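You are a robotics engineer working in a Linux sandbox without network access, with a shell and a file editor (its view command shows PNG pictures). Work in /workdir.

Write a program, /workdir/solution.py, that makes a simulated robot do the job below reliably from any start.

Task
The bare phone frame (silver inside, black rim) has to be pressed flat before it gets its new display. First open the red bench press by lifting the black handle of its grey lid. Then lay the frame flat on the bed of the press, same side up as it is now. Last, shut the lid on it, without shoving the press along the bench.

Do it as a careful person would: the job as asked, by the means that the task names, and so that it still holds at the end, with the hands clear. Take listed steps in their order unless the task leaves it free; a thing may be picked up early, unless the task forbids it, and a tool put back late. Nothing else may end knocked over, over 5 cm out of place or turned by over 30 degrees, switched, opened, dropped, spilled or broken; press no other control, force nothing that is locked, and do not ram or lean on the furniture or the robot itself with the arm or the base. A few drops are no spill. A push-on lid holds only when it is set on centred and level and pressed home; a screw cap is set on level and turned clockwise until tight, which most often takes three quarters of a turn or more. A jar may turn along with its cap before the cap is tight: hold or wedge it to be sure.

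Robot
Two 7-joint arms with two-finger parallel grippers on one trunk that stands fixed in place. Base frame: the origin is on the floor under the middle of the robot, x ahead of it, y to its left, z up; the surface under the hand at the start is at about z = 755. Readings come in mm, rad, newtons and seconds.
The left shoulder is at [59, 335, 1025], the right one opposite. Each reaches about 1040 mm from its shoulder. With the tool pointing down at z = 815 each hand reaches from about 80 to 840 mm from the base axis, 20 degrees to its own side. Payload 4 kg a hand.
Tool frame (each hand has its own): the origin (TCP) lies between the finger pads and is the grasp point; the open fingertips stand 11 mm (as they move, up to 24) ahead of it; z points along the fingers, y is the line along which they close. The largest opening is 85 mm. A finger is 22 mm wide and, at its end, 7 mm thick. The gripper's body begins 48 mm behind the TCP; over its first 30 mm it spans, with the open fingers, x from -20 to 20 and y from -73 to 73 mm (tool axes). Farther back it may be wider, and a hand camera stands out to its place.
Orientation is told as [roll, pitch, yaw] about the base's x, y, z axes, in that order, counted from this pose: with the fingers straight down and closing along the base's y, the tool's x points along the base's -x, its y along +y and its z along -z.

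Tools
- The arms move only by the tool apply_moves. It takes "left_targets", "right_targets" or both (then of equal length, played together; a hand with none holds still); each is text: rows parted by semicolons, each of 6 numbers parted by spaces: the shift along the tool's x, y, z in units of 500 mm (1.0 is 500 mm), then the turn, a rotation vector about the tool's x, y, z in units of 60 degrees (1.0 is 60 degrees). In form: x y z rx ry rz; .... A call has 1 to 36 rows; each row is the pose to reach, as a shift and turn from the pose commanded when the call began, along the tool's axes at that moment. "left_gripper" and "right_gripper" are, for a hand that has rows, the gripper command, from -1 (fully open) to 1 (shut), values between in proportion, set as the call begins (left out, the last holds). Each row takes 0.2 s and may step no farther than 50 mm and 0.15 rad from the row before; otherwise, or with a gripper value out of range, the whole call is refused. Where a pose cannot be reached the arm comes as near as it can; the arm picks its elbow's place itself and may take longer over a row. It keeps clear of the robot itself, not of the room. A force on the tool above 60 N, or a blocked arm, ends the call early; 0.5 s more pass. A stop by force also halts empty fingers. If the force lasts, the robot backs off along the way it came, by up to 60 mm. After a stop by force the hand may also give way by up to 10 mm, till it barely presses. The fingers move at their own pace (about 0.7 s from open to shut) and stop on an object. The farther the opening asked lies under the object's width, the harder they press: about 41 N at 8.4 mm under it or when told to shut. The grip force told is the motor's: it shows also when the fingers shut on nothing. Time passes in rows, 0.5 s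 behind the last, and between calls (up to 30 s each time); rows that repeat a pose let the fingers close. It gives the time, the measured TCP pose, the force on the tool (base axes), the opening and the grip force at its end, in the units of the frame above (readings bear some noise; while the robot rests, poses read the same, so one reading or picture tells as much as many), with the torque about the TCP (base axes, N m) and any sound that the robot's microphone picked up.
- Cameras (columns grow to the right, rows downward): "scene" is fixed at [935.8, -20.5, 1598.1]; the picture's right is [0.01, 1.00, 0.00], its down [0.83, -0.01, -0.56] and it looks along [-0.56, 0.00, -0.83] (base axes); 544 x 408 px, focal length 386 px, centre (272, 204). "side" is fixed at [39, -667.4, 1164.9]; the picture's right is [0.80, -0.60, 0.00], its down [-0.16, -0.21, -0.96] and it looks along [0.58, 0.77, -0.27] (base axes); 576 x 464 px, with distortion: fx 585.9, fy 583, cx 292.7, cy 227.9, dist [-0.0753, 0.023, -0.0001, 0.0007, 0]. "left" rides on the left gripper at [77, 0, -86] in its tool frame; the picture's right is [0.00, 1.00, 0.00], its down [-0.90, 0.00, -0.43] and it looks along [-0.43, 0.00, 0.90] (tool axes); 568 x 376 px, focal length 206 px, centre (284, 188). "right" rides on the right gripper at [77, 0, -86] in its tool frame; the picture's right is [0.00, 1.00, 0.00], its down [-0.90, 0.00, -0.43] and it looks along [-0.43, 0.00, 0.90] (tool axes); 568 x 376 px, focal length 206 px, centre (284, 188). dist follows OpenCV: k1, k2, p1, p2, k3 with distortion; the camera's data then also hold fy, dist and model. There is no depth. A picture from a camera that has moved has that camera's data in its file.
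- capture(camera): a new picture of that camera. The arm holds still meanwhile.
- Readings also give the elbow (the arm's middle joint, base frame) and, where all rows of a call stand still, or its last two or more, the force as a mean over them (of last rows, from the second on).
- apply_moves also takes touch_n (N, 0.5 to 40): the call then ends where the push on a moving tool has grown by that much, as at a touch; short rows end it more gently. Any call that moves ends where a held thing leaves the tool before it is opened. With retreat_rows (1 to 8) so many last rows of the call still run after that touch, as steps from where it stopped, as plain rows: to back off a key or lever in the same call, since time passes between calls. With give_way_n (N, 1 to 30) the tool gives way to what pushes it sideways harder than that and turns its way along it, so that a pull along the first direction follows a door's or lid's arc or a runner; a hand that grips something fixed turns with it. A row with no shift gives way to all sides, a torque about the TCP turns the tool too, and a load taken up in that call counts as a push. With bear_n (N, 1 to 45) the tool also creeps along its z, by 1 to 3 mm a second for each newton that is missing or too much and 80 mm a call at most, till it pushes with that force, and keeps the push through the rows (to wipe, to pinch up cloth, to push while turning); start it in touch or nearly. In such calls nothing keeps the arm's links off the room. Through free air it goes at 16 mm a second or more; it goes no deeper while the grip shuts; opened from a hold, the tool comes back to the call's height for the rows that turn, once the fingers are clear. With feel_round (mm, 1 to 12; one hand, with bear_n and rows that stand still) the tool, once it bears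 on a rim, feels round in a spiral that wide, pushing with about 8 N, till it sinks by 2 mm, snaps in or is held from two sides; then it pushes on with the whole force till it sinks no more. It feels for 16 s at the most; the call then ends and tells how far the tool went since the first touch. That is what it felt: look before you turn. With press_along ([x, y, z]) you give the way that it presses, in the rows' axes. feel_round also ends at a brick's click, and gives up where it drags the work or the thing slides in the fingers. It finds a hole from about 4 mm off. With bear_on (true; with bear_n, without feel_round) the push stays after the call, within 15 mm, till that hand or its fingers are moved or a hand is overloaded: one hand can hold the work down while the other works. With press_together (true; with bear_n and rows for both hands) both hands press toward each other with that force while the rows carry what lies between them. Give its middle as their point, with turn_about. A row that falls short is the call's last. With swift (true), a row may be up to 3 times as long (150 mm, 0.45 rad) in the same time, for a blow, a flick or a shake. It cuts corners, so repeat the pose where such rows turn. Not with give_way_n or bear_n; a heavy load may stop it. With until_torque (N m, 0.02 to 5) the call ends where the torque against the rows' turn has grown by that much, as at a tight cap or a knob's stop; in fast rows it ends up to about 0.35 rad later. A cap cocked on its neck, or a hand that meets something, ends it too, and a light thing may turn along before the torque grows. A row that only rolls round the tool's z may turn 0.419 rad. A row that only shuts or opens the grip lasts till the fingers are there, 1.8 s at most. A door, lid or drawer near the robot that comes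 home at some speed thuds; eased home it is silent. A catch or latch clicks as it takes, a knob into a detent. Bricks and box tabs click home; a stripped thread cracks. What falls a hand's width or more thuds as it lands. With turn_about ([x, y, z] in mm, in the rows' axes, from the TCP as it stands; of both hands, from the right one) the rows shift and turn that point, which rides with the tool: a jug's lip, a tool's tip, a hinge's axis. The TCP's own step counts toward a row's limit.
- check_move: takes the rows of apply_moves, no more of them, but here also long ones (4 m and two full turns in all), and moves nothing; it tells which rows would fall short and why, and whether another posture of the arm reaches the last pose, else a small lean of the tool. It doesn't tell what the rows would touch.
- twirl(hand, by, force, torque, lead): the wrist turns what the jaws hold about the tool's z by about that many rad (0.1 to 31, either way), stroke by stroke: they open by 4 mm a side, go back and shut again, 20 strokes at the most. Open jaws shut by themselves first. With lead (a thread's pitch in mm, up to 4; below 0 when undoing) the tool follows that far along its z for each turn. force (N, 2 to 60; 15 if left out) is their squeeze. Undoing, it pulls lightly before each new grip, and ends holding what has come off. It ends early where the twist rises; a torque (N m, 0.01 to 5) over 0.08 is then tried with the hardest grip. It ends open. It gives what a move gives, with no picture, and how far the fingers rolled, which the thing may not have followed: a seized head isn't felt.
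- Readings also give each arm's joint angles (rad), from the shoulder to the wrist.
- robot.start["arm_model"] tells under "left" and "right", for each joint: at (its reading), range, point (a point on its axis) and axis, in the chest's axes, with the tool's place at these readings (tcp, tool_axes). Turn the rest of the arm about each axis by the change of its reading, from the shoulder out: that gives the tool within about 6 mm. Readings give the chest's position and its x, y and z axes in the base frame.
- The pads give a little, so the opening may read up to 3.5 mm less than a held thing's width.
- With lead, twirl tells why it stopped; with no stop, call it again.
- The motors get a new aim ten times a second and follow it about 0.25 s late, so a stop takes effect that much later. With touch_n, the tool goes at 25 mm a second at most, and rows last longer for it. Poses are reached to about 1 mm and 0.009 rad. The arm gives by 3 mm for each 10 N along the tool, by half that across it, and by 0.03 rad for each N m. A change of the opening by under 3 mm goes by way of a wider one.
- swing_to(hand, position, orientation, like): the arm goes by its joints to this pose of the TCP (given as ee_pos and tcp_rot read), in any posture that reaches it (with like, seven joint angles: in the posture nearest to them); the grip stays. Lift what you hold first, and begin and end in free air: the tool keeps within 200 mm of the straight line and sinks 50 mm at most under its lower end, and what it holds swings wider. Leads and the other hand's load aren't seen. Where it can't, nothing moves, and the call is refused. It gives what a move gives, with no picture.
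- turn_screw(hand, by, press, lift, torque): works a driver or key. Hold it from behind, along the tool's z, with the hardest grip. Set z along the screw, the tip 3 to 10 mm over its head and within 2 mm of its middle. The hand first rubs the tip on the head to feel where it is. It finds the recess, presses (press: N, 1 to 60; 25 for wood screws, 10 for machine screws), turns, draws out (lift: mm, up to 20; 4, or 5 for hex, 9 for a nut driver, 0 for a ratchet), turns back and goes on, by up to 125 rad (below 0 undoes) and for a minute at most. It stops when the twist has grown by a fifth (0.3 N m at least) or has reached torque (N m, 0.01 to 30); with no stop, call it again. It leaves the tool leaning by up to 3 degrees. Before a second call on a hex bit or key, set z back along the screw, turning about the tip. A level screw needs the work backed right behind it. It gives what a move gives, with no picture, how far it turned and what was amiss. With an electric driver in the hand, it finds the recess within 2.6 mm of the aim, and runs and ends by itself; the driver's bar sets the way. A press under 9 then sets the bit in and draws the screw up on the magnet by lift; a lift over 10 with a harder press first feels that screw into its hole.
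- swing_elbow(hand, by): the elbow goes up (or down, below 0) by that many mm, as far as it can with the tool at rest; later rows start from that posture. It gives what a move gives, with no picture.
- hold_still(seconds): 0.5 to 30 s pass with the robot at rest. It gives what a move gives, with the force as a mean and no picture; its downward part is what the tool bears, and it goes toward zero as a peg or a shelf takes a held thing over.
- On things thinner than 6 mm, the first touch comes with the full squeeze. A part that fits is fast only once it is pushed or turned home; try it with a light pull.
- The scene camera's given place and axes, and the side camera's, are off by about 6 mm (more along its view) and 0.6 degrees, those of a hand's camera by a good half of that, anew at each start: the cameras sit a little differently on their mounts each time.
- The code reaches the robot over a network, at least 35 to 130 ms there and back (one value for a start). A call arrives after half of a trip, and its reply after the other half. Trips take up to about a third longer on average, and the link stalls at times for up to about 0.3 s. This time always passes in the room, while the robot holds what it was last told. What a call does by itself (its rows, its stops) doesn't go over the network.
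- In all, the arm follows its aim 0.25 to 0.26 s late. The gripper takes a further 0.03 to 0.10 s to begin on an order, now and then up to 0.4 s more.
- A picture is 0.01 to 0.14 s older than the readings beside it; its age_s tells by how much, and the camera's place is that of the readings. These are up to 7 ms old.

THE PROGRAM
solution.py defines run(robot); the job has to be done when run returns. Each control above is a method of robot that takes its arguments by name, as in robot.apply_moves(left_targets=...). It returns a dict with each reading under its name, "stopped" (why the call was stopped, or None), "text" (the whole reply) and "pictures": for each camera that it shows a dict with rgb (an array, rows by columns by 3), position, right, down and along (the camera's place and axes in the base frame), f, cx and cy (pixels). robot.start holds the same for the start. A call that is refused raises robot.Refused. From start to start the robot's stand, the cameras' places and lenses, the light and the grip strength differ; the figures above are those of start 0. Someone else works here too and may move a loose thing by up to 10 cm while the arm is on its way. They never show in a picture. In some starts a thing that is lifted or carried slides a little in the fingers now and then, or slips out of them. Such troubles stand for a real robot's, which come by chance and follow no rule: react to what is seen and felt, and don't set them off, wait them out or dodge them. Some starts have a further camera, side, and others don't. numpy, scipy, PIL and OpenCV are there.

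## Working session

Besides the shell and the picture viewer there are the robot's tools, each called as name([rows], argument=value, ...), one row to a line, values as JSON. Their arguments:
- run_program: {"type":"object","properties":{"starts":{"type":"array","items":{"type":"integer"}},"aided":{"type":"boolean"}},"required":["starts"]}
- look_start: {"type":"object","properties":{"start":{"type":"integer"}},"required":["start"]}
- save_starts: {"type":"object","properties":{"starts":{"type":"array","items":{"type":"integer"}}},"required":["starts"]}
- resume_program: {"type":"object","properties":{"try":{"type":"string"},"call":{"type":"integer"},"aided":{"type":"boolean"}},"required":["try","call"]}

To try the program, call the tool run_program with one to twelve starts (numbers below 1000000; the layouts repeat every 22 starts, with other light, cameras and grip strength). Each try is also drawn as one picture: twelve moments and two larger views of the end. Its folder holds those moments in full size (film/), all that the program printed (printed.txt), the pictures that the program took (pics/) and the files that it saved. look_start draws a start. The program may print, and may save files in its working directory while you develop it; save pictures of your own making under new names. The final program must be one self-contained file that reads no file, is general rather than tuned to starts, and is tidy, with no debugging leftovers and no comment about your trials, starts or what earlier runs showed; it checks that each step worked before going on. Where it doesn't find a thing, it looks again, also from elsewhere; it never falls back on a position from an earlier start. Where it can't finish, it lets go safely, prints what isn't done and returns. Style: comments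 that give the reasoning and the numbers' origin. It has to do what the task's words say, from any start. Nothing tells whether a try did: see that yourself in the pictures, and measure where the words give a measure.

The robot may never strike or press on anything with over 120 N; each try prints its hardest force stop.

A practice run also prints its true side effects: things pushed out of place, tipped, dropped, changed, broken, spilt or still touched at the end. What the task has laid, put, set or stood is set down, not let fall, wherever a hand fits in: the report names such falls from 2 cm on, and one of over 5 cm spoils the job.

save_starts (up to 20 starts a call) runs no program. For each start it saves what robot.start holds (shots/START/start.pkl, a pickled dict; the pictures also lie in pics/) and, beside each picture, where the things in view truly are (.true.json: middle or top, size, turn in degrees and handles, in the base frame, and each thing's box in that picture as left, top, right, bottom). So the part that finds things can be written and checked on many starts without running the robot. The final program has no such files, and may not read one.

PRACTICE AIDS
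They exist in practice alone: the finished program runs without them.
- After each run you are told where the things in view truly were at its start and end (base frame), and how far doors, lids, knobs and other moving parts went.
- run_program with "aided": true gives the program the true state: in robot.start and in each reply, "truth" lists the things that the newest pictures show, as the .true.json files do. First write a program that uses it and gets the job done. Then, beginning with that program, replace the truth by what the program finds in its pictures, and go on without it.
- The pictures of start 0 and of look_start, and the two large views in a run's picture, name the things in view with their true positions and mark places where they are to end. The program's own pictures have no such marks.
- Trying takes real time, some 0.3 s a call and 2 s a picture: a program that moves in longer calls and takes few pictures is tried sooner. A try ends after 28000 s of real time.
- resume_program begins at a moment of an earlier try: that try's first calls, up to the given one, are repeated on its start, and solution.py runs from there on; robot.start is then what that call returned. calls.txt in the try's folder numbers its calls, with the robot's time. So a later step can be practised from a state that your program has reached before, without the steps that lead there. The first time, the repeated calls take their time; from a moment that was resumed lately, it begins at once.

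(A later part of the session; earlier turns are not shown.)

View /workdir/m1.png

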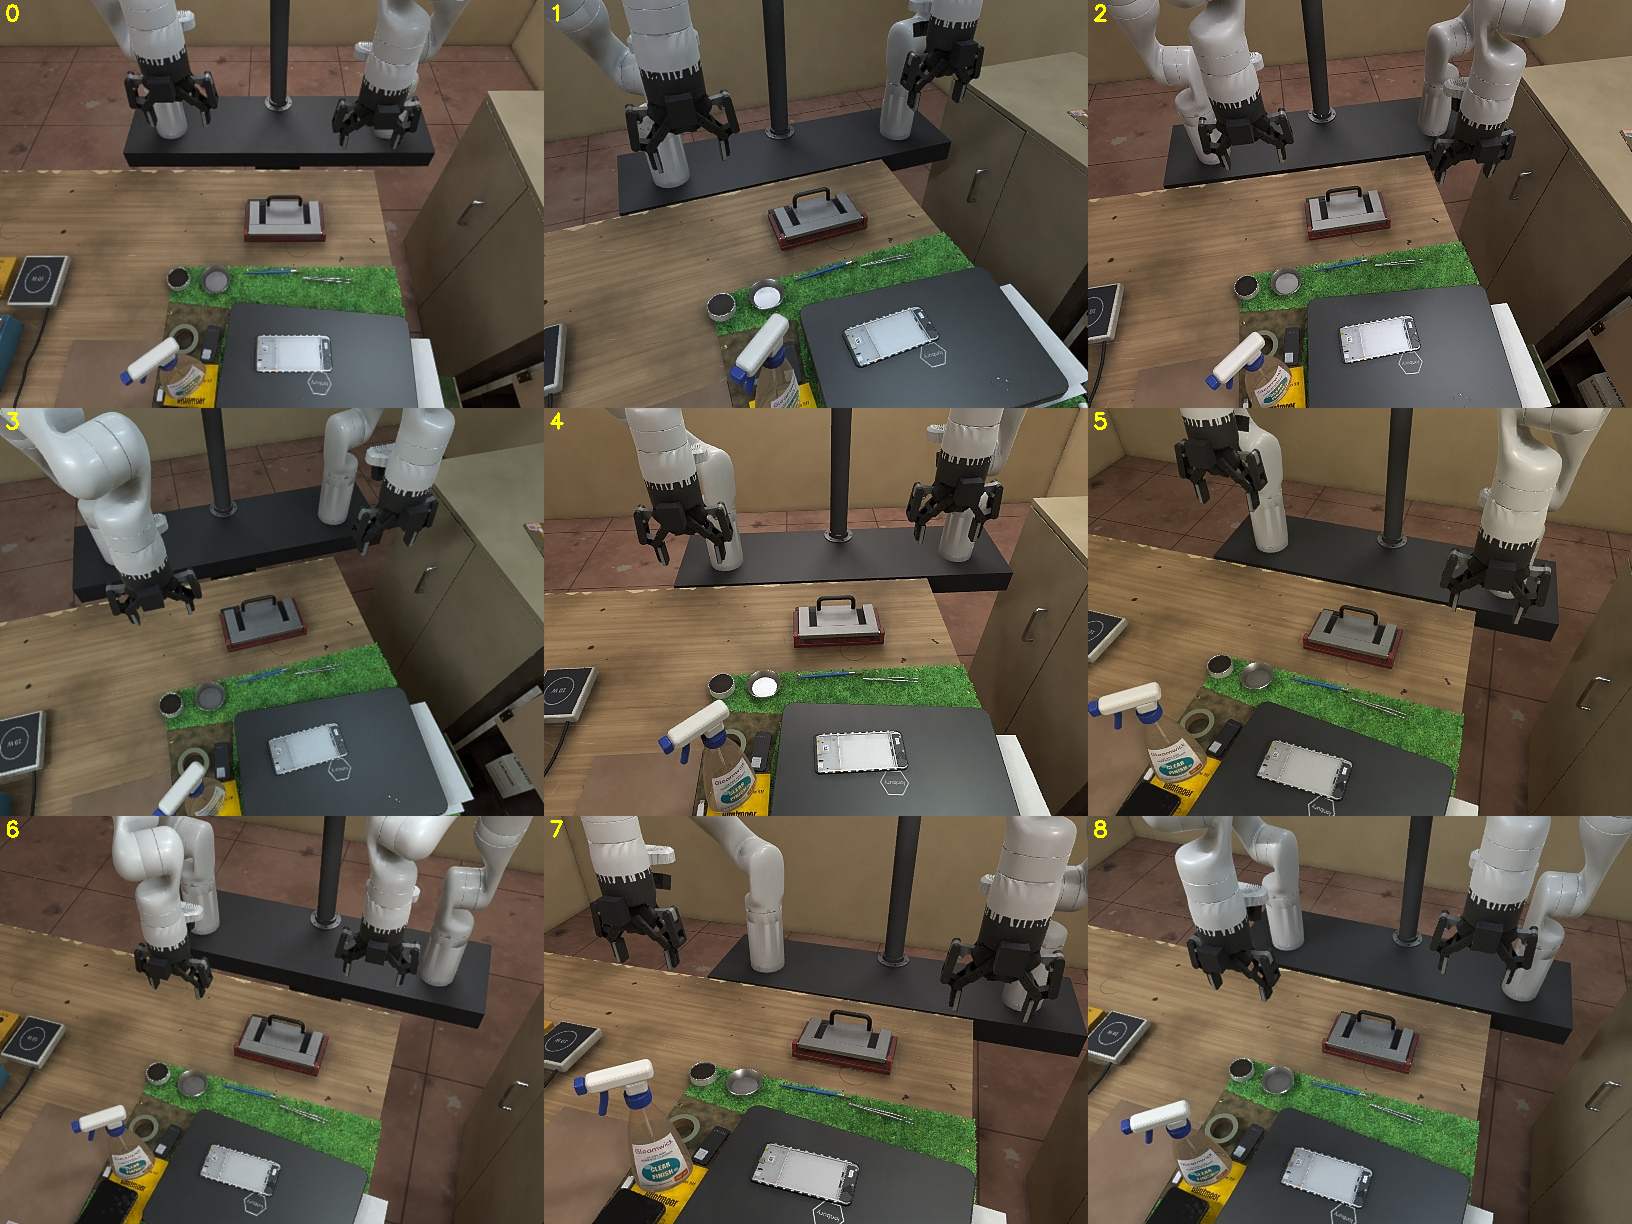

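View /workdir/m2.png

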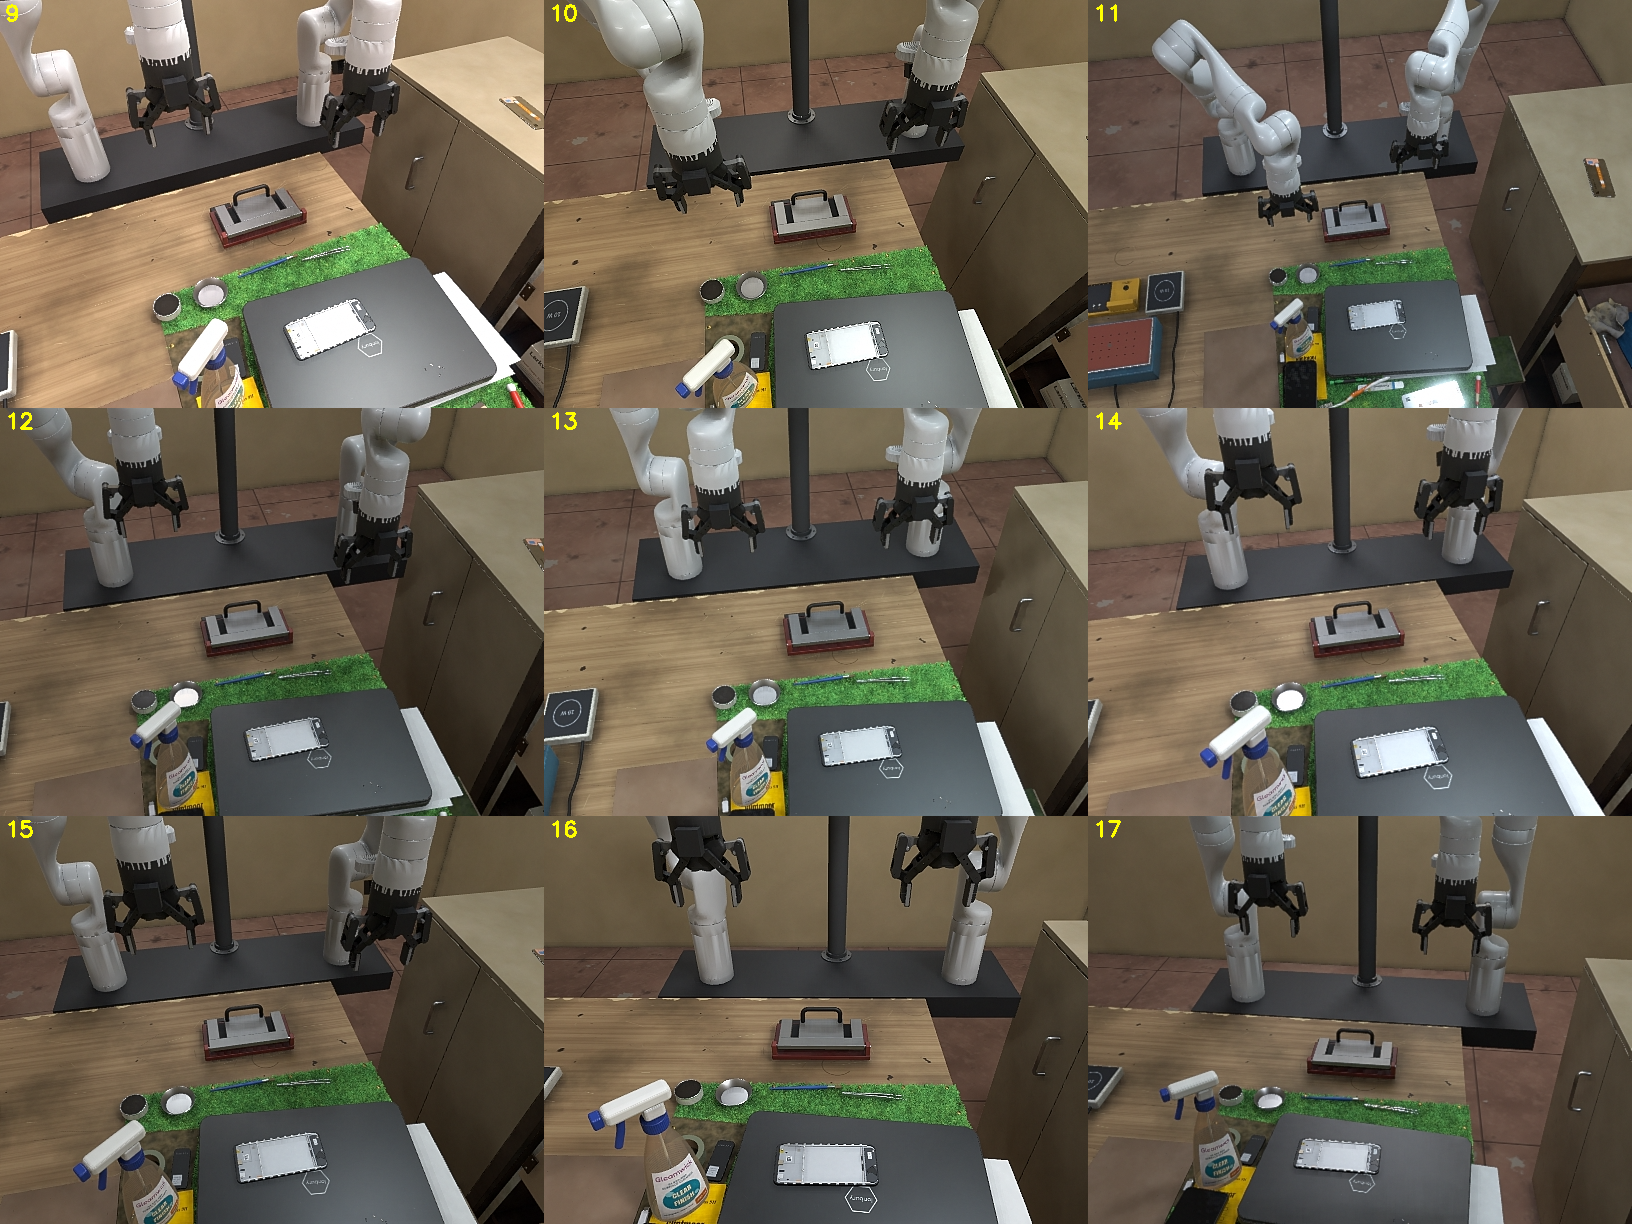

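```bash
cd /workdir; cat > crop.py <<'E'
import sys,pickle,cv2,numpy as np,json
ims=[]
for s,cam,name in [(0,'side','press lid'),(9,'side','press lid'),(16,'side','press lid'),(4,'scene','press lid'),(9,'scene','press lid'),(16,'scene','press lid'),(0,'side','phone frame'),(4,'scene','phone frame'),(16,'scene','phone frame')]:
    d=pickle.load(open(f'shots/{s}/start.pkl','rb'))
    im=d['pictures'][cam]['rgb'][:,:,::-1]
    t=[t for t in json.load(open(f'shots/{s}/pics/000_{cam}.true.json'))['things'] if t['name']==name]
    if not t: ims.append(np.zeros((400,540,3),np.uint8)); continue
    b=t[0]['box']; c=((b[0]+b[2])/2,(b[1]+b[3])/2+5); w=(b[2]-b[0])*1.4
    k=540/w
    M=np.array([[k,0,270-k*c[0]],[0,k,200-k*c[1]]])
    ims.append(cv2.warpAffine(im,M,(540,400),flags=cv2.INTER_CUBIC))
cv2.imwrite('m1.png',np.vstack([np.hstack(ims[i:i+3]) for i in range(0,len(ims),3)]))
E
python3 crop.py
python3 - <<'E'
import pickle,os
for s in range(0,40):
    d=pickle.load(open(f'/workdir/shots/{s}/start.pkl','rb'))
    p=d['pictures']
    print(s,d['left_ee_pos'],d['left_tcp_rot'],d['right_ee_pos'],d['right_tcp_rot'],d['chest position'],[ (k,p[k]['rgb'].shape[:2],p[k]['f'],'dist' in p[k]) for k in ('scene','left','right')], p['scene']['position'])
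E
```

```text
0 [431.0, 160.4, 1068.7] [0.0, 0.0, 0.0] [420.4, -186.4, 1115.5] [0.0, 0.0, 0.0] [0.1, -0.1, 1024.9] [('scene', (408, 544), 386.0, False), ('left', (376, 568), 206.1, False), ('right', (376, 568), 206.1, False)] [ 935.8  -20.5 1598.1]
1 [429.2, 165.0, 1062.5] [0.0, 0.0, -0.001] [467.5, -277.2, 1064.5] [0.0, 0.0, 0.0] [-0.1, -0.0, 1024.7] [('scene', (408, 544), 420.4, False), ('left', (376, 568), 206.1, False), ('right', (376, 568), 206.1, False)] [1009.1 -285.2 1434.8]
2 [498.9, 215.4, 1017.6] [0.0, 0.0, 0.002] [432.0, -157.9, 1058.4] [0.0, 0.0, 0.0] [0.0, 0.1, 1024.8] [('scene', (408, 544), 392.3, False), ('left', (376, 568), 206.1, False), ('right', (376, 568), 206.1, False)] [ 941.7  -62.5 1555.7]
3 [490.2, 234.2, 1063.3] [0.0, 0.0, 0.0] [509.1, -190.3, 1018.8] [0.0, 0.0, 0.0] [0.1, 0.0, 1024.7] [('scene', (408, 544), 389.4, False), ('left', (376, 568), 206.1, False), ('right', (376, 568), 206.1, False)] [ 936.3 -106.1 1592.4]
4 [438.8, 138.2, 1049.8] [-0.002, -0.002, 0.002] [454.6, -298.2, 1035.7] [0.0, 0.0, 0.0] [-0.0, 0.1, 1024.8] [('scene', (408, 544), 411.1, False), ('left', (376, 568), 206.1, False), ('right', (376, 568), 206.1, False)] [1038.7 -111.6 1445.9]
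5 [481.3, 252.3, 1035.4] [0.0, 0.0, 0.0] [413.3, -202.0, 1104.3] [0.0, 0.0, 0.0] [0.1, -0.1, 1024.7] [('scene', (408, 544), 436.1, False), ('left', (376, 568), 206.1, False), ('right', (376, 568), 206.1, False)] [ 985.3  195.9 1494. ]
6 [421.3, 184.1, 1075.5] [0.0, 0.0, 0.0] [514.2, -175.7, 1020.1] [0.0, 0.0, 0.0] [0.1, -0.1, 1024.8] [('scene', (408, 544), 560.5, False), ('left', (376, 568), 206.1, False), ('right', (376, 568), 206.1, False)] [1140.4  216.9 1860.7]
7 [509.6, 188.4, 1009.1] [0.0, 0.0, 0.0] [522.8, -346.8, 1011.5] [0.0, -0.002, 0.0] [-0.2, -0.2, 1024.6] [('scene', (408, 544), 451.1, False), ('left', (376, 568), 206.1, False), ('right', (376, 568), 206.1, False)] [1064.    91.9 1379.8]
8 [422.2, 181.7, 1081.6] [0.0, 0.0, 0.0] [509.4, -189.5, 1017.9] [0.0, 0.0, 0.0] [0.0, 0.2, 1024.8] [('scene', (408, 544), 421.5, False), ('left', (376, 568), 206.1, False), ('right', (376, 568), 206.1, False)] [ 941.2  149.5 1535. ]
9 [513.5, 178.6, 1011.3] [0.0, -0.002, 0.0] [440.6, -131.4, 1053.7] [0.0, 0.0, 0.0] [0.0, 0.1, 1024.7] [('scene', (408, 544), 417.0, False), ('left', (376, 568), 206.1, False), ('right', (376, 568), 206.1, False)] [1039.3 -218.3 1461.1]
10 [436.0, 145.3, 1055.7] [0.0, 0.0, 0.0] [489.2, -236.5, 1024.8] [0.0, 0.0, 0.0] [0.0, -0.0, 1024.9] [('scene', (408, 544), 389.7, False), ('left', (376, 568), 206.1, False), ('right', (376, 568), 206.1, False)] [ 933.1 -138.1 1556.4]
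11 [428.6, 166.7, 1079.0] [0.0, 0.0, 0.0] [514.7, -174.1, 1029.9] [0.0, 0.0, 0.0] [-0.0, -0.2, 1024.6] [('scene', (408, 544), 560.5, False), ('left', (376, 568), 206.1, False), ('right', (376, 568), 206.1, False)] [1347.6 -128.7 2184.6]
12 [514.1, 176.5, 1016.9] [0.0, 0.0, 0.0] [404.1, -220.1, 1107.4] [0.0, -0.002, 0.0] [-0.0, -0.1, 1024.8] [('scene', (408, 544), 560.5, False), ('left', (376, 568), 206.1, False), ('right', (376, 568), 206.1, False)] [1282.7 -217.9 1689.3]
13 [433.0, 155.1, 1073.9] [0.0, 0.0, 0.0] [418.1, -191.5, 1082.1] [0.002, -0.002, 0.0] [0.2, 0.0, 1024.6] [('scene', (408, 544), 560.5, False), ('left', (376, 568), 206.1, False), ('right', (376, 568), 206.1, False)] [1248.6 -137.6 1731.8]
14 [442.6, 124.0, 1051.8] [0.0, 0.0, 0.0] [408.8, -210.2, 1080.2] [0.0, 0.0, 0.0] [0.1, 0.1, 1025.1] [('scene', (408, 544), 420.0, False), ('left', (376, 568), 206.1, False), ('right', (376, 568), 206.1, False)] [1058.5 -170.6 1410.9]
15 [487.7, 239.8, 1028.4] [0.0, 0.0, 0.0] [441.5, -129.0, 1077.1] [0.0, 0.0, 0.0] [0.1, -0.1, 1024.8] [('scene', (408, 544), 415.7, False), ('left', (376, 568), 206.1, False), ('right', (376, 568), 206.1, False)] [1051.3  -62.2 1443.2]
16 [438.2, 139.7, 1108.1] [0.0, 0.0, 0.0] [400.7, -225.6, 1092.8] [0.0, -0.001, 0.0] [0.2, -0.1, 1024.6] [('scene', (408, 544), 438.0, False), ('left', (376, 568), 206.1, False), ('right', (376, 568), 206.1, False)] [1098.7  -31.4 1367.8]
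17 [412.2, 203.6, 1082.4] [0.0, 0.0, 0.0] [438.0, -139.5, 1118.0] [0.0, 0.0, 0.0] [-0.0, 0.0, 1024.6] [('scene', (408, 544), 560.5, False), ('left', (376, 568), 206.1, False), ('right', (376, 568), 206.1, False)] [1398.1  137.3 1550.2]
18 [426.5, 171.5, 1079.5] [0.0, 0.0, 0.0] [512.3, -181.6, 1044.4] [0.0, 0.0, 0.0] [-0.2, -0.0, 1024.7] [('scene', (408, 544), 453.4, False), ('left', (376, 568), 206.1, False), ('right', (376, 568), 206.1, False)] [1003.5  215.7 1445.8]
19 [405.8, 215.7, 1098.4] [0.0, 0.0, 0.0] [417.8, -192.3, 1101.7] [0.002, -0.002, 0.0] [0.0, -0.1, 1024.9] [('scene', (408, 544), 560.5, False), ('left', (376, 568), 206.1, False), ('right', (376, 568), 206.1, False)] [1081.9  185.9 1876.8]
20 [426.0, 173.3, 1083.7] [0.0, 0.0, 0.0] [434.2, -151.0, 1111.0] [0.0, 0.0, 0.002] [0.1, -0.1, 1024.8] [('scene', (408, 544), 389.6, False), ('left', (376, 568), 206.1, False), ('right', (376, 568), 206.1, False)] [ 927.9  -55.8 1565.9]
21 [431.7, 158.2, 1078.9] [0.0, 0.0, 0.0] [522.4, -149.3, 1010.8] [0.004, 0.0, 0.002] [-0.0, 0.1, 1024.9] [('scene', (408, 544), 560.5, False), ('left', (376, 568), 206.1, False), ('right', (376, 568), 206.1, False)] [1669.7 -113.3 1854.7]
22 [512.2, 181.9, 1034.9] [0.0, 0.0, 0.0] [420.9, -185.4, 1100.4] [0.001, -0.002, 0.0] [-0.0, -0.1, 1024.9] [('scene', (408, 544), 425.4, False), ('left', (376, 568), 206.1, False), ('right', (376, 568), 206.1, False)] [ 867.9 -266.4 1592.6]
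23 [437.9, 140.4, 1077.0] [0.0, 0.0, 0.0] [470.4, -272.5, 1066.1] [0.0, 0.0, -0.001] [0.0, -0.2, 1025.0] [('scene', (408, 544), 560.5, False), ('left', (376, 568), 206.1, False), ('right', (376, 568), 206.1, False)] [1219.7 -245.1 1751.1]
24 [477.8, 259.3, 1078.2] [0.0, 0.0, 0.0] [413.6, -201.3, 1096.9] [0.002, -0.002, 0.0] [-0.0, -0.0, 1024.8] [('scene', (408, 544), 465.3, False), ('left', (376, 568), 206.1, False), ('right', (376, 568), 206.1, False)] [ 796.3 -345.3 1558.1]
25 [470.7, 272.3, 1072.0] [0.0, -0.002, 0.002] [417.8, -192.3, 1101.2] [0.002, -0.002, 0.0] [-0.1, 0.0, 1024.9] [('scene', (408, 544), 390.2, False), ('left', (376, 568), 206.1, False), ('right', (376, 568), 206.1, False)] [ 971.2  -22.8 1580.4]
26 [521.7, 151.8, 1009.8] [0.0, 0.0, 0.0] [454.3, -298.7, 1102.5] [0.0, -0.002, 0.0] [0.1, 0.0, 1024.8] [('scene', (408, 544), 441.5, False), ('left', (376, 568), 206.1, False), ('right', (376, 568), 206.1, False)] [ 988.9  125.8 1468.3]
27 [430.1, 162.8, 1063.7] [0.0, 0.0, 0.0] [421.5, -184.2, 1106.4] [0.002, -0.001, 0.0] [0.1, 0.0, 1024.9] [('scene', (408, 544), 446.6, False), ('left', (376, 568), 206.1, False), ('right', (376, 568), 206.1, False)] [ 894.8 -331.1 1505.9]
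28 [473.8, 266.7, 1078.8] [0.0, -0.002, 0.002] [435.5, -147.5, 1055.7] [0.002, -0.002, 0.0] [-0.0, 0.0, 1024.9] [('scene', (408, 544), 491.0, False), ('left', (376, 568), 206.1, False), ('right', (376, 568), 206.1, False)] [ 931.3  366.2 1546.6]
29 [421.8, 182.8, 1072.2] [0.0, 0.0, 0.002] [453.0, -300.3, 1059.2] [0.0, 0.0, 0.0] [-0.1, -0.0, 1024.7] [('scene', (408, 544), 447.3, False), ('left', (376, 568), 206.1, False), ('right', (376, 568), 206.1, False)] [ 896.9  188.1 1540.6]
30 [502.5, 206.0, 1025.6] [0.0, 0.0, 0.002] [415.5, -197.0, 1106.3] [0.0, 0.0, 0.0] [0.1, -0.0, 1024.9] [('scene', (408, 544), 413.7, False), ('left', (376, 568), 206.1, False), ('right', (376, 568), 206.1, False)] [ 982.2  101.6 1509.1]
31 [479.4, 255.5, 1078.7] [0.0, 0.0, 0.0] [514.6, -174.4, 1025.9] [0.0, 0.0, 0.0] [-0.2, -0.1, 1024.8] [('scene', (408, 544), 433.6, False), ('left', (376, 568), 206.1, False), ('right', (376, 568), 206.1, False)] [1143.7   16.3 1389.3]
32 [441.2, 129.1, 1107.0] [0.0, 0.0, 0.0] [472.5, -268.8, 1035.7] [0.0, 0.0, 0.0] [0.2, -0.0, 1024.5] [('scene', (408, 544), 403.2, False), ('left', (376, 568), 206.1, False), ('right', (376, 568), 206.1, False)] [ 871.4   38.6 1598.5]
33 [513.3, 178.7, 1038.6] [0.0, 0.0, 0.0] [429.7, -163.3, 1054.9] [0.0, 0.0, 0.0] [0.1, -0.1, 1024.6] [('scene', (408, 544), 393.6, False), ('left', (376, 568), 206.1, False), ('right', (376, 568), 206.1, False)] [ 954.3  -16.3 1544.8]
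34 [427.3, 169.4, 1060.3] [0.0, 0.0, 0.0] [420.8, -185.4, 1093.6] [0.002, -0.002, 0.0] [0.1, 0.0, 1024.8] [('scene', (408, 544), 461.5, False), ('left', (376, 568), 206.1, False), ('right', (376, 568), 206.1, False)] [1080.5  136.3 1387.1]
35 [483.5, 247.7, 1041.6] [0.0, 0.0, 0.0] [506.5, -197.0, 1043.4] [0.0, 0.0, 0.0] [-0.1, -0.1, 1024.8] [('scene', (408, 544), 391.5, False), ('left', (376, 568), 206.1, False), ('right', (376, 568), 206.1, False)] [ 910.4 -103.  1574.6]
36 [432.3, 157.6, 1072.0] [0.0, 0.0, 0.0] [452.9, -300.7, 1029.2] [0.0, 0.0, 0.0] [0.0, 0.0, 1024.9] [('scene', (408, 544), 399.2, False), ('left', (376, 568), 206.1, False), ('right', (376, 568), 206.1, False)] [ 958.6  -22.1 1533.8]
37 [469.3, 274.0, 1071.9] [0.0, 0.0, 0.0] [441.2, -130.0, 1071.9] [0.001, -0.002, 0.0] [-0.1, 0.0, 1024.7] [('scene', (408, 544), 560.5, False), ('left', (376, 568), 206.1, False), ('right', (376, 568), 206.1, False)] [ 996.4 -522.1 1775.5]
38 [431.1, 159.9, 1055.7] [0.0, 0.0, 0.0] [499.8, -213.9, 1025.6] [0.0, -0.002, 0.0] [-0.1, 0.1, 1024.8] [('scene', (408, 544), 438.9, False), ('left', (376, 568), 206.1, False), ('right', (376, 568), 206.1, False)] [1064.1 -267.3 1360.6]
39 [494.9, 225.1, 1024.6] [0.0, 0.0, 0.0] [434.6, -150.4, 1100.0] [0.0, 0.0, 0.0] [-0.1, 0.1, 1024.7] [('scene', (408, 544), 560.5, False), ('left', (376, 568), 206.1, False), ('right', (376, 568), 206.1, False)] [1228.6 -195.  1742.6]
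```

View /workdir/m1.png

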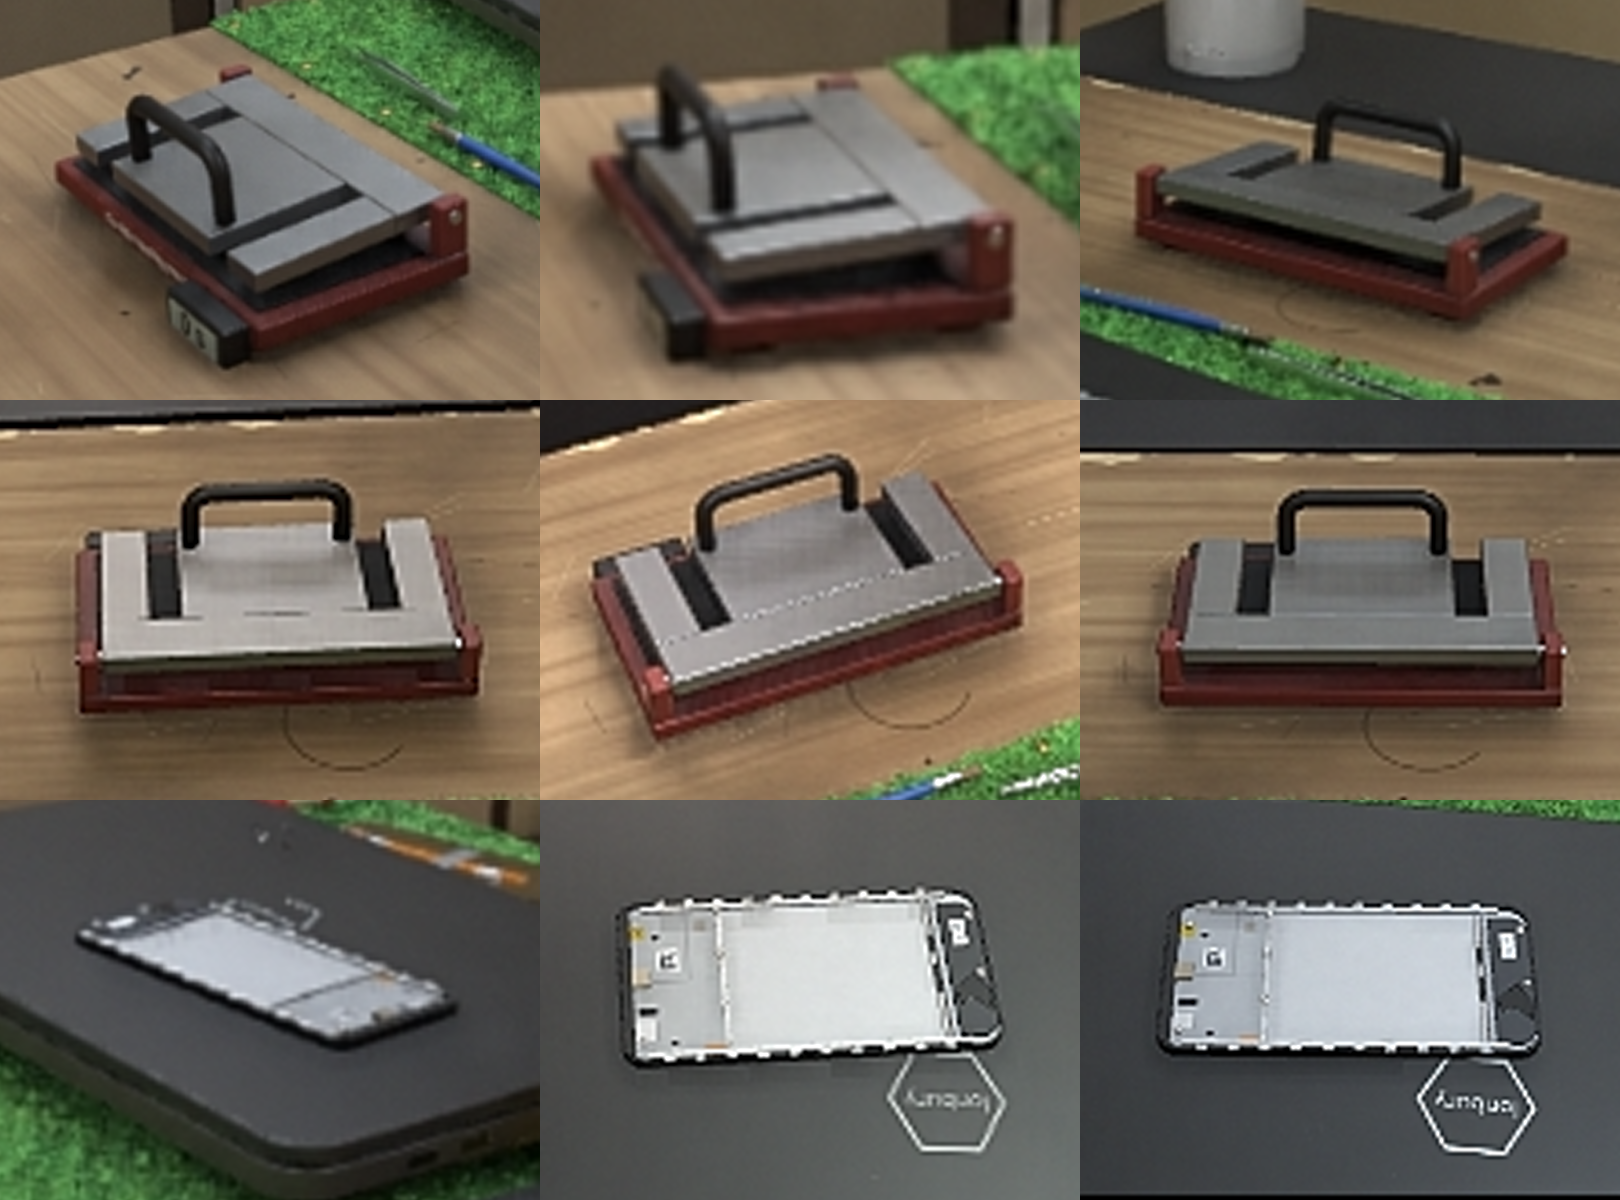

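```bash
mkdir -p /workdir/dev; cd /workdir; cat > dev/lib.py <<'E'
import pickle, numpy as np, cv2
from scipy.spatial.transform import Rotation as Rot
R0=np.diag([-1.,1.,-1.])
def rot(ax,deg): return Rot.from_rotvec(np.array(ax,float)*np.radians(deg)).as_matrix()
X,Y,Z=np.eye(3)
class Arm:
    def __init__(s,robot,side):
        s.robot,s.side=robot,side; s.r=robot.start; s.sync()
    def meas(s):
        return np.array(s.r[s.side+'_ee_pos']),Rot.from_euler('xyz',s.r[s.side+'_tcp_rot']).as_matrix()@R0
    def sync(s): s.p,s.R=s.meas()
    def rows(s,poses):
        return '; '.join(' '.join('%.6f'%v for v in np.r_[s.R.T@(p-s.p)/500,Rot.from_matrix(s.R.T@R).as_rotvec()/np.radians(60)]) for p,R in poses)
    def play(s,poses,width=None,**kw):
        for i in range(0,len(poses),36):
            ch=poses[i:i+36]
            a={s.side+'_targets':s.rows(ch)}
            if width is not None: a[s.side+'_gripper']=float(np.clip(1-2*width/85,-1,1))
            s.r=s.robot.apply_moves(**a,**kw)
            if s.r['stopped']: print('STOP',s.r['stopped']); s.sync(); break
            s.p,s.R=ch[-1]
        return s.r
    def line(s,p,R=None,step=40,astep=0.13):
        p=np.array(p,float); R=s.R if R is None else R
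        rv=Rot.from_matrix(s.R.T@R).as_rotvec()
        n=max(1,int(np.ceil(max(np.linalg.norm(p-s.p)/step,np.linalg.norm(rv)/astep))))
        return [(s.p+(p-s.p)*k/n,s.R@Rot.from_rotvec(rv*k/n).as_matrix()) for k in range(1,n+1)]
    def go(s,p,R=None,step=40,width=None,**kw): return s.play(s.line(p,R,step),width,**kw)
    def grip(s,w,n=1): return s.play([(s.p,s.R)]*n,w)
    def show(s,tag=''):
        r=s.r;k=s.side
        print(tag,'t',r['time'],'cmd',s.p.round(1),'pos',r[k+'_ee_pos'],'rot',r[k+'_tcp_rot'],'F',r[k+'_force'],'T',r[k+'_wrist_torque'],'w',r[k+'_width'],r[k+'_grip_force'],'q',r[k+'_joint angles'])
def truth(r,name):
    for t in r.get('truth',[]):
        if t['name']==name: return t
N=[0]
def snap(robot,cam,tag):
    r=robot.capture(camera=cam)
    pickle.dump({k:(dict((c,dict(p)) for c,p in v.items()) if k=='pictures' else v) for k,v in dict(r).items()},open('s_%02d_%s_%s.pkl'%(N[0],tag,cam),'wb')); N[0]+=1
    return r
E
cat > dev/e1.py <<'E'
def run(robot):
    L=Arm(robot,'left')
    lid=truth(robot.start,'press lid'); fr=truth(robot.start,'phone frame')
    piv=np.array(lid['pivot']); h=np.array(lid['handles'][0]); fc=np.array(fr['centre'])
    D=rot(Z,90)@R0
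    L.go(fc+[0,-10,130],D); L.show('over frame'); print(L.r['text']); print(list(L.r['pictures']))
    snap(robot,'left','frame130')
    L.go(fc+[0,0,50],D); L.show(); snap(robot,'left','frame50')
    L.go(fc+[0,0,150],D)
    L.go(h+[30,0,120],D); L.show('over press'); snap(robot,'left','press')
    L.go(h+[30,40,70],D); L.show('over press'); snap(robot,'left','press2')
    def pose(a,lean):
        p=piv+rot(Y,a+4)@(h-piv)
        R=rot(Y,lean)@D
        return p,R
    p,R=pose(-4,-30)
    L.go(p-R[:,2]*60,R,width=35); L.show('pre')
    L.go(p-R[:,2]*8,R,step=10); L.show('at'); snap(robot,'left','athandle'); snap(robot,'side','athandle')
    L.grip(6,4); L.show('gripped')
    for a in range(2,111,12):
        ps=[]
        for b in (a-4,a-2,a) if a==2 else (a-9,a-6,a-3,a):
            p,R=pose(b,-30+(b+4)*60/114); ps.append((p-R[:,2]*8,R))
        L.play(ps); L.show('a=%d'%a)
        if L.r['stopped']: break
    r=snap(robot,'side','open'); print(truth(r,'press lid'),truth(r,'bonding press'))
    L.grip(30,3); L.show('released')
    L.go(L.p-L.R[:,2]*70); 
    r=snap(robot,'side','open2'); print(truth(r,'press lid'),truth(r,'bonding press'))
    L.go([piv[0]-70,piv[1],960],D,width=85); snap(robot,'left','bed1')
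    L.go([piv[0]-80,piv[1]+40,880],D); snap(robot,'left','bed2');snap(robot,'side','bed2')
    L.go([piv[0]-80,piv[1]+100,900],D)
    L.go([piv[0]-70,piv[1]+130,850],rot(X,-50)@D); L.show('tilt'); snap(robot,'left','bed3');snap(robot,'side','bed3')
    r=snap(robot,'scene','end'); print(truth(r,'press lid'),truth(r,'bonding press'))
E
cat dev/lib.py dev/e1.py > solution.py
```

```text
(no output)
```

run_program(starts=[0], aided=true)

```text
start 0: the program ran to its end; ended at 45 s after 38 calls; force stops 0; side effects: none; picture: runs/003_start0/film.png
truly, at the start (base frame, mm): press lid middle [420.0, 10.0, 790.0], turned to -4.0 degrees (shut 0.0, open 110.0); phone frame middle [745.0, 20.0, 795.0], turned 90.0 degrees; press bed top [414.0, 10.0, 774.0], turned 90.0 degrees; bonding press middle [413.0, 10.0, 777.0], turned -90.0 degrees; steel tweezers middle [573.0, 110.0, 763.0], turned 86.0 degrees; tweezer arm middle [576.0, 99.0, 763.0], turned to -0.0 degrees (shut 0.0, open 4.0); blue glue brush middle [555.0, -19.0, 763.0], turned 92.0 degrees; glue tin middle [575.0, -235.0, 769.0], turned -90.0 degrees; steel screw dish middle [577.0, -150.0, 768.0], turned 90.0 degrees; spray head middle [801.0, -205.0, 884.0], turned 128.0 degrees; spray trigger middle [815.0, -222.0, 952.0], turned to -0.0 degrees (shut 0.0, open 22.0)
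truly, at the end (base frame, mm): press lid middle [420.0, 10.0, 790.0], turned to -4.0 degrees (shut 0.0, open 110.0); phone frame middle [745.0, 20.0, 795.0], turned 90.0 degrees; press bed top [414.0, 10.0, 774.0], turned 90.0 degrees; bonding press middle [413.0, 10.0, 777.0], turned -90.0 degrees; steel tweezers middle [573.0, 110.0, 763.0], turned 86.0 degrees; tweezer arm middle [576.0, 99.0, 763.0], turned to -0.0 degrees (shut 0.0, open 4.0); blue glue brush middle [555.0, -19.0, 763.0], turned 92.0 degrees; glue tin middle [575.0, -235.0, 769.0], turned -90.0 degrees; steel screw dish middle [577.0, -150.0, 768.0], turned 90.0 degrees; spray head middle [801.0, -205.0, 884.0], turned 128.0 degrees; spray trigger middle [815.0, -222.0, 952.0], turned to -0.0 degrees (shut 0.0, open 22.0)
truly, parts that move: press lid turns from 0 (shut) to 110 (open) degrees: -4 at the start, -4 to -4 on the way, -4 at the end; tweezer arm turns from 0 (shut) to 4 (open) degrees: -0 at the start, -0 to -0 on the way, -0 at the end; spray trigger turns from 0 (shut) to 22 (open) degrees: -0 at the start, -0 to -0 on the way, -0 at the end; laptop lid turns from 0 (shut) to 130 (open) degrees: -0 at the start, -0 to -0 on the way, -0 at the end
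028, 0.0, 1.311] F [0.1, 0.1, 0.3] T [0.01, 0.03, 0.01] w 6.6 0.1 q [-0.29, 0.857, -1.592, 1.855, 0.901, 1.393, 0.316]
a=62 t 28.8 cmd [462.7  10.  889.7] pos [398.6, 113.4, 950.4] rot [0.087, -0.003, 1.309] F [-0.7, -0.3, -0.4] T [0.03, 0.01, 0.02] w 6.6 0.1 q [-0.227, 0.93, -1.546, 1.688, 0.857, 1.52, 0.415]
a=74 t 30.2 cmd [482.4  10.  888.7] pos [417.6, 107.7, 949.4] rot [0.197, 0.0, 1.309] F [-0.3, -0.2, 0.7] T [0.0, 0.01, 0.02] w 6.6 0.0 q [-0.162, 0.995, -1.492, 1.522, 0.819, 1.628, 0.506]
a=86 t 31.6 cmd [501.4  10.  883.6] pos [436.9, 103.0, 944.4] rot [0.302, 0.0, 1.311] F [0.5, -0.1, -0.3] T [0.01, -0.02, 0.0] w 6.6 0.1 q [-0.096, 1.059, -1.44, 1.351, 0.794, 1.737, 0.592]
a=98 t 33.1 cmd [519.   10.  874.8] pos [453.6, 97.8, 935.6] rot [0.415, 0.0, 1.312] F [0.5, 0.0, 0.5] T [0.03, -0.01, 0.0] w 6.6 0.0 q [-0.023, 1.133, -1.388, 1.173, 0.777, 1.852, 0.668]
a=110 t 34.5 cmd [534.4  10.  862.7] pos [468.9, 94.0, 923.5] rot [0.524, -0.005, 1.312] F [0.6, -1.0, 0.0] T [0.03, 0.03, -0.01] w 6.6 0.1 q [0.066, 1.162, -1.229, 0.986, 0.691, 1.927, 0.801]
{'name': 'press lid', 'centre': [420.0, 10.0, 790.0], 'handles': [[383.0, 10.0, 824.0]], 'moves': 'turns', 'axis': [0.0, 1.0, 0.0], 'pivot': [467.0, 10.0, 792.0], 'now': -4.0, 'shut_open': [0.0, 110.0]} {'name': 'bonding press', 'centre': [413.0, 10.0, 777.0], 'size': [200.0, 124.0, 44.0], 'yaw': -90.0, 'tilt': 0, 'foot_top_z': [755.0, 799.0]}
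released t 36.2 cmd [534.4  10.  862.7] pos [468.6, 93.9, 923.8] rot [0.525, -0.003, 1.312] F [0.0, 0.4, 0.6] T [0.04, -0.01, -0.01] w 30.7 0.1 q [0.065, 1.162, -1.229, 0.984, 0.691, 1.929, 0.801]
{'name': 'press lid', 'centre': [420.0, 10.0, 790.0], 'handles': [[383.0, 10.0, 824.0]], 'moves': 'turns', 'axis': [0.0, 1.0, 0.0], 'pivot': [467.0, 10.0, 792.0], 'now': -4.0, 'shut_open': [0.0, 110.0]} {'name': 'bonding press', 'centre': [413.0, 10.0, 777.0], 'size': [200.0, 124.0, 44.0], 'yaw': -90.0, 'tilt': 0, 'foot_top_z': [755.0, 799.0]}
tilt t 44.6 cmd [397. 140. 850.] pos [368.9, 255.8, 911.0] rot [0.002, 0.871, 1.309] F [0.5, -0.3, 0.2] T [-0.02, 0.02, -0.02] w 85.2 0.0 q [-0.927, 0.752, -0.791, 1.969, -0.302, 1.04, 2.222]
{'name': 'press lid', 'centre': [420.0, 10.0, 790.0], 'handles': [[383.0, 10.0, 824.0]], 'moves': 'turns', 'axis': [0.0, 1.0, 0.0], 'pivot': [467.0, 10.0, 792.0], 'now': -4.0, 'shut_open': [0.0, 110.0]} {'name': 'bonding press', 'centre': [413.0, 10.0, 777.0], 'size': [200.0, 124.0, 44.0], 'yaw': -90.0, 'tilt': 0, 'foot_top_z': [755.0, 799.0]}
```

```bash
cd /workdir; ls runs/003_start0 runs/003_start0/pics | head -80; head -40 runs/003_start0/printed.txt; head -20 runs/003_start0/calls.txt
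```

```text
runs/003_start0:
calls.txt
film
film.png
pics
printed.txt
s_00_frame130_left.pkl
s_01_frame50_left.pkl
s_02_press_left.pkl
s_03_press2_left.pkl
s_04_athandle_left.pkl
s_05_athandle_side.pkl
s_06_open_side.pkl
s_07_open2_side.pkl
s_08_bed1_left.pkl
s_09_bed2_left.pkl
s_10_bed2_side.pkl
s_11_bed3_left.pkl
s_12_bed3_side.pkl
s_13_end_scene.pkl
solution.py

runs/003_start0/pics:
000_left.json
000_left.png
000_right.json
000_right.png
000_scene.json
000_scene.png
000_side.json
000_side.png
002_left.json
002_left.png
004_left.json
004_left.png
008_left.json
008_left.png
010_left.json
010_left.png
015_left.json
015_left.png
016_side.json
016_side.png
031_side.json
031_side.png
034_side.json
034_side.png
037_left.json
037_left.png
039_left.json
039_left.png
040_side.json
040_side.png
043_left.json
043_left.png
044_side.json
044_side.png
045_scene.json
045_scene.png
over frame t 3.2 cmd [745.  10. 925.] pos [692.0, 35.3, 949.1] rot [-0.002, 0.0, 1.314] F [0.7, -0.1, 0.0] T [-0.03, -0.01, 0.02] w 85.2 0.1 q [0.431, 1.241, -0.358, 0.031, 0.354, 1.871, 1.386]
time: 3.2
left_ee_pos: [692.0, 35.3, 949.1]
left_tcp_rot: [-0.002, 0.0, 1.314]
left_force: [0.7, -0.1, 0.0]
left_wrist_torque: [-0.03, -0.01, 0.02]
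left_width: 85.2
left_grip_force: 0.1
left_joint angles: [0.431, 1.241, -0.358, 0.031, 0.354, 1.871, 1.386]
left_elbow: [421.8, 169.3, 1163.6]
left hand out of reach, approached as far as the arm can: row 11 (row 11: joint 4 at its end (1 is at the shoulder); short by 6.0 mm and 0.017 rad)
right_ee_pos: [420.4, -186.3, 1115.5]
right_tcp_rot: [0.0, 0.0, 0.0]
right_force: [0.2, 0.4, -0.2]
right_wrist_torque: [0.02, 0.0, 0.0]
right_width: 85.1
right_grip_force: 0.1
right_joint angles: [-0.374, 0.323, -1.058, 1.415, 0.279, 1.562, 2.478]
right_elbow: [176.2, -382.7, 1427.1]
left joints allow a turn about the tool's z of: [1.571, -4.363]
chest position: [0.1, -0.1, 1024.9]
chest axes: [[1.0, 0.0, 0.0], [0.0, 1.0, 0.0], [0.0, 0.0, 1.0]]
[]
 t 4.7 cmd [745.  20. 845.] pos [694.3, 44.9, 869.8] rot [-0.002, 0.0, 1.313] F [-0.2, -0.5, 0.3] T [0.0, 0.01, 0.01] w 85.2 0.1 q [0.365, 1.15, -0.264, 0.501, 0.241, 1.504, 1.339]
over press t 11.0 cmd [413.  10. 944.] pos [370.8, 121.5, 967.0] rot [-0.006, 0.002, 1.306] F [-0.1, -1.4, 0.9] T [0.0, 0.01, -0.04] w 85.2 0.0 q [-0.003, 0.335, -0.768, 1.834, 0.264, 1.073, 0.972]
over press t 12.3 cmd [413.  50. 894.] pos [381.0, 159.6, 917.3] rot [-0.006, 0.002, 1.306] F [-0.4, -0.6, -0.2] T [0.01, -0.01, 0.01] w 85.2 0.1 q [-0.07, 0.384, -0.724, 1.957, 0.318, 0.911, 1.019]
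pre t 16.4 cmd [353.  10. 876.] pos [314.3, 135.8, 899.3] rot [-0.522, -0.005, 1.311] F [0.0, -0.2, -0.1] T [0.02, 0.0, 0.0] w 35.2 0.1 q [-0.15, 0.511, -1.499, 2.527, 1.449, 0.953, -0.592]
at t 18.1 cmd [379.   10.  830.9] pos [318.8, 134.9, 893.0] rot [-0.52, -0.003, 1.311] F [-0.1, -0.3, -0.6] T [0.01, 0.01, -0.01] w 35.2 0.1 q [-0.126, 0.585, -1.504, 2.529, 1.487, 1.023, -0.625]
gripped t 20.2 cmd [379.   10.  830.9] pos [318.8, 134.7, 892.9] rot [-0.52, -0.003, 1.311] F [-1.0, 0.0, -0.3] T [0.02, -0.01, 0.01] w 6.6 0.0 q [-0.124, 0.585, -1.504, 2.529, 1.487, 1.023, -0.625]
a=2 t 21.8 cmd [383.2  10.  839.7] pos [323.0, 133.8, 901.4] rot [-0.466, 0.0, 1.311] F [-0.6, 0.4, -0.3] T [-0.01, 0.0, -0.03] w 6.6 0.2 q [-0.234, 0.599, -1.573, 2.461, 1.381, 1.007, -0.449]
a=14 t 23.2 cmd [394.2  10.  855.9] pos [332.7, 131.1, 916.3] rot [-0.356, -0.003, 1.305] F [-0.5, 0.1, -0.6] T [-0.01, -0.02, -0.03] w 6.6 0.1 q [-0.332, 0.66, -1.644, 2.318, 1.196, 1.07, -0.168]
a=26 t 24.6 cmd [408.3  10.  869.5] pos [347.0, 126.8, 929.7] rot [-0.239, -0.003, 1.307] F [-0.6, 0.5, -0.3] T [-0.01, 0.01, -0.01] w 6.6 0.0 q [-0.349, 0.735, -1.653, 2.159, 1.058, 1.178, 0.045]
a=38 t 26.0 cmd [424.9  10.  879.9] pos [362.5, 122.8, 940.2] rot [-0.138, 0.0, 1.311] F [0.3, -0.4, -0.7] T [0.04, 0.01, 0.04] w 6.6 0.0 q [-0.333, 0.794, -1.632, 2.014, 0.97, 1.279, 0.19]
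a=50 t 27.4 cmd [443.3  10.  886.8] pos [380.0, 118.4, 947.8] rot [-0.028, 0.0, 1.311] F [0.1, 0.1, 0.3] T [0.01, 0.03, 0.01] w 6.6 0.1 q [-0.29, 0.857, -1.592, 1.855, 0.901, 1.393, 0.316]
a=62 t 28.8 cmd [462.7  10.  889.7] pos [398.6, 113.4, 950.4] rot [0.087, -0.003, 1.309] F [-0.7, -0.3, -0.4] T [0.03, 0.01, 0.02] w 6.6 0.1 q [-0.227, 0.93, -1.546, 1.688, 0.857, 1.52, 0.415]
a=74 t 30.2 cmd [482.4  10.  888.7] pos [417.6, 107.7, 949.4] rot [0.197, 0.0, 1.309] F [-0.3, -0.2, 0.7] T [0.0, 0.01, 0.02] w 6.6 0.0 q [-0.162, 0.995, -1.492, 1.522, 0.819, 1.628, 0.506]
a=86 t 31.6 cmd [501.4  10.  883.6] pos [436.9, 103.0, 944.4] rot [0.302, 0.0, 1.311] F [0.5, -0.1, -0.3] T [0.01, -0.02, 0.0] w 6.6 0.1 q [-0.096, 1.059, -1.44, 1.351, 0.794, 1.737, 0.592]
a=98 t 33.1 cmd [519.   10.  874.8] pos [453.6, 97.8, 935.6] rot [0.415, 0.0, 1.312] F [0.5, 0.0, 0.5] T [0.03, -0.01, 0.0] w 6.6 0.0 q [-0.023, 1.133, -1.388, 1.173, 0.777, 1.852, 0.668]
a=110 t 34.5 cmd [534.4  10.  862.7] pos [468.9, 94.0, 923.5] rot [0.524, -0.005, 1.312] F [0.6, -1.0, 0.0] T [0.03, 0.03, -0.01] w 6.6 0.1 q [0.066, 1.162, -1.229, 0.986, 0.691, 1.927, 0.801]
{'name': 'press lid', 'centre': [420.0, 10.0, 790.0], 'handles': [[383.0, 10.0, 824.0]], 'moves': 'turns', 'axis': [0.0, 1.0, 0.0], 'pivot': [467.0, 10.0, 792.0], 'now': -4.0, 'shut_open': [0.0, 110.0]} {'name': 'bonding press', 'centre': [413.0, 10.0, 777.0], 'size': [200.0, 124.0, 44.0], 'yaw': -90.0, 'tilt': 0, 'foot_top_z': [755.0, 799.0]}
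1 3.2 s apply_moves
2 3.3 s capture
3 4.7 s apply_moves
4 4.8 s capture
5 7.3 s apply_moves
6 11.0 s apply_moves
7 11.1 s capture
8 12.3 s apply_moves
9 12.4 s capture
10 16.4 s apply_moves
11 18.1 s apply_moves
12 18.2 s capture
13 18.4 s capture
14 20.2 s apply_moves
15 21.8 s apply_moves
16 23.2 s apply_moves
17 24.6 s apply_moves
18 26.0 s apply_moves
19 27.4 s apply_moves
20 28.8 s apply_moves
```

```bash
cd /workdir; python3 - <<'E'
s=open('dev/lib.py').read()
s=s.replace("""            if s.r['stopped']: print('STOP',s.r['stopped']); s.sync(); break
""","""            if s.r['stopped'] or 'out of reach' in s.r['text']:
                print('STOP',s.r['stopped'],[l for l in s.r['text'].split('\\n') if 'reach' in l]); s.sync(); break
""")
open('dev/lib.py','w').write(s)
s=open('dev/e1.py').read()
a=s.index("    L.go(fc+[0,-10,130]"); b=s.index("    L.go(h+[30,0,120],D)")
s=s[:a]+"""    T=rot(X,-40)@D
    L.go(fc+[-20,90,110],T); L.show('over frame')
    snap(robot,'left','frame130')
    L.go(fc+[0,60,50],T); L.show(); snap(robot,'left','frame50')
    L.go(fc+[-40,90,150],T)
"""+s[b:]
open('dev/e1.py','w').write(s)
E
cat dev/lib.py dev/e1.py > solution.py
```

```text
(no output)
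```

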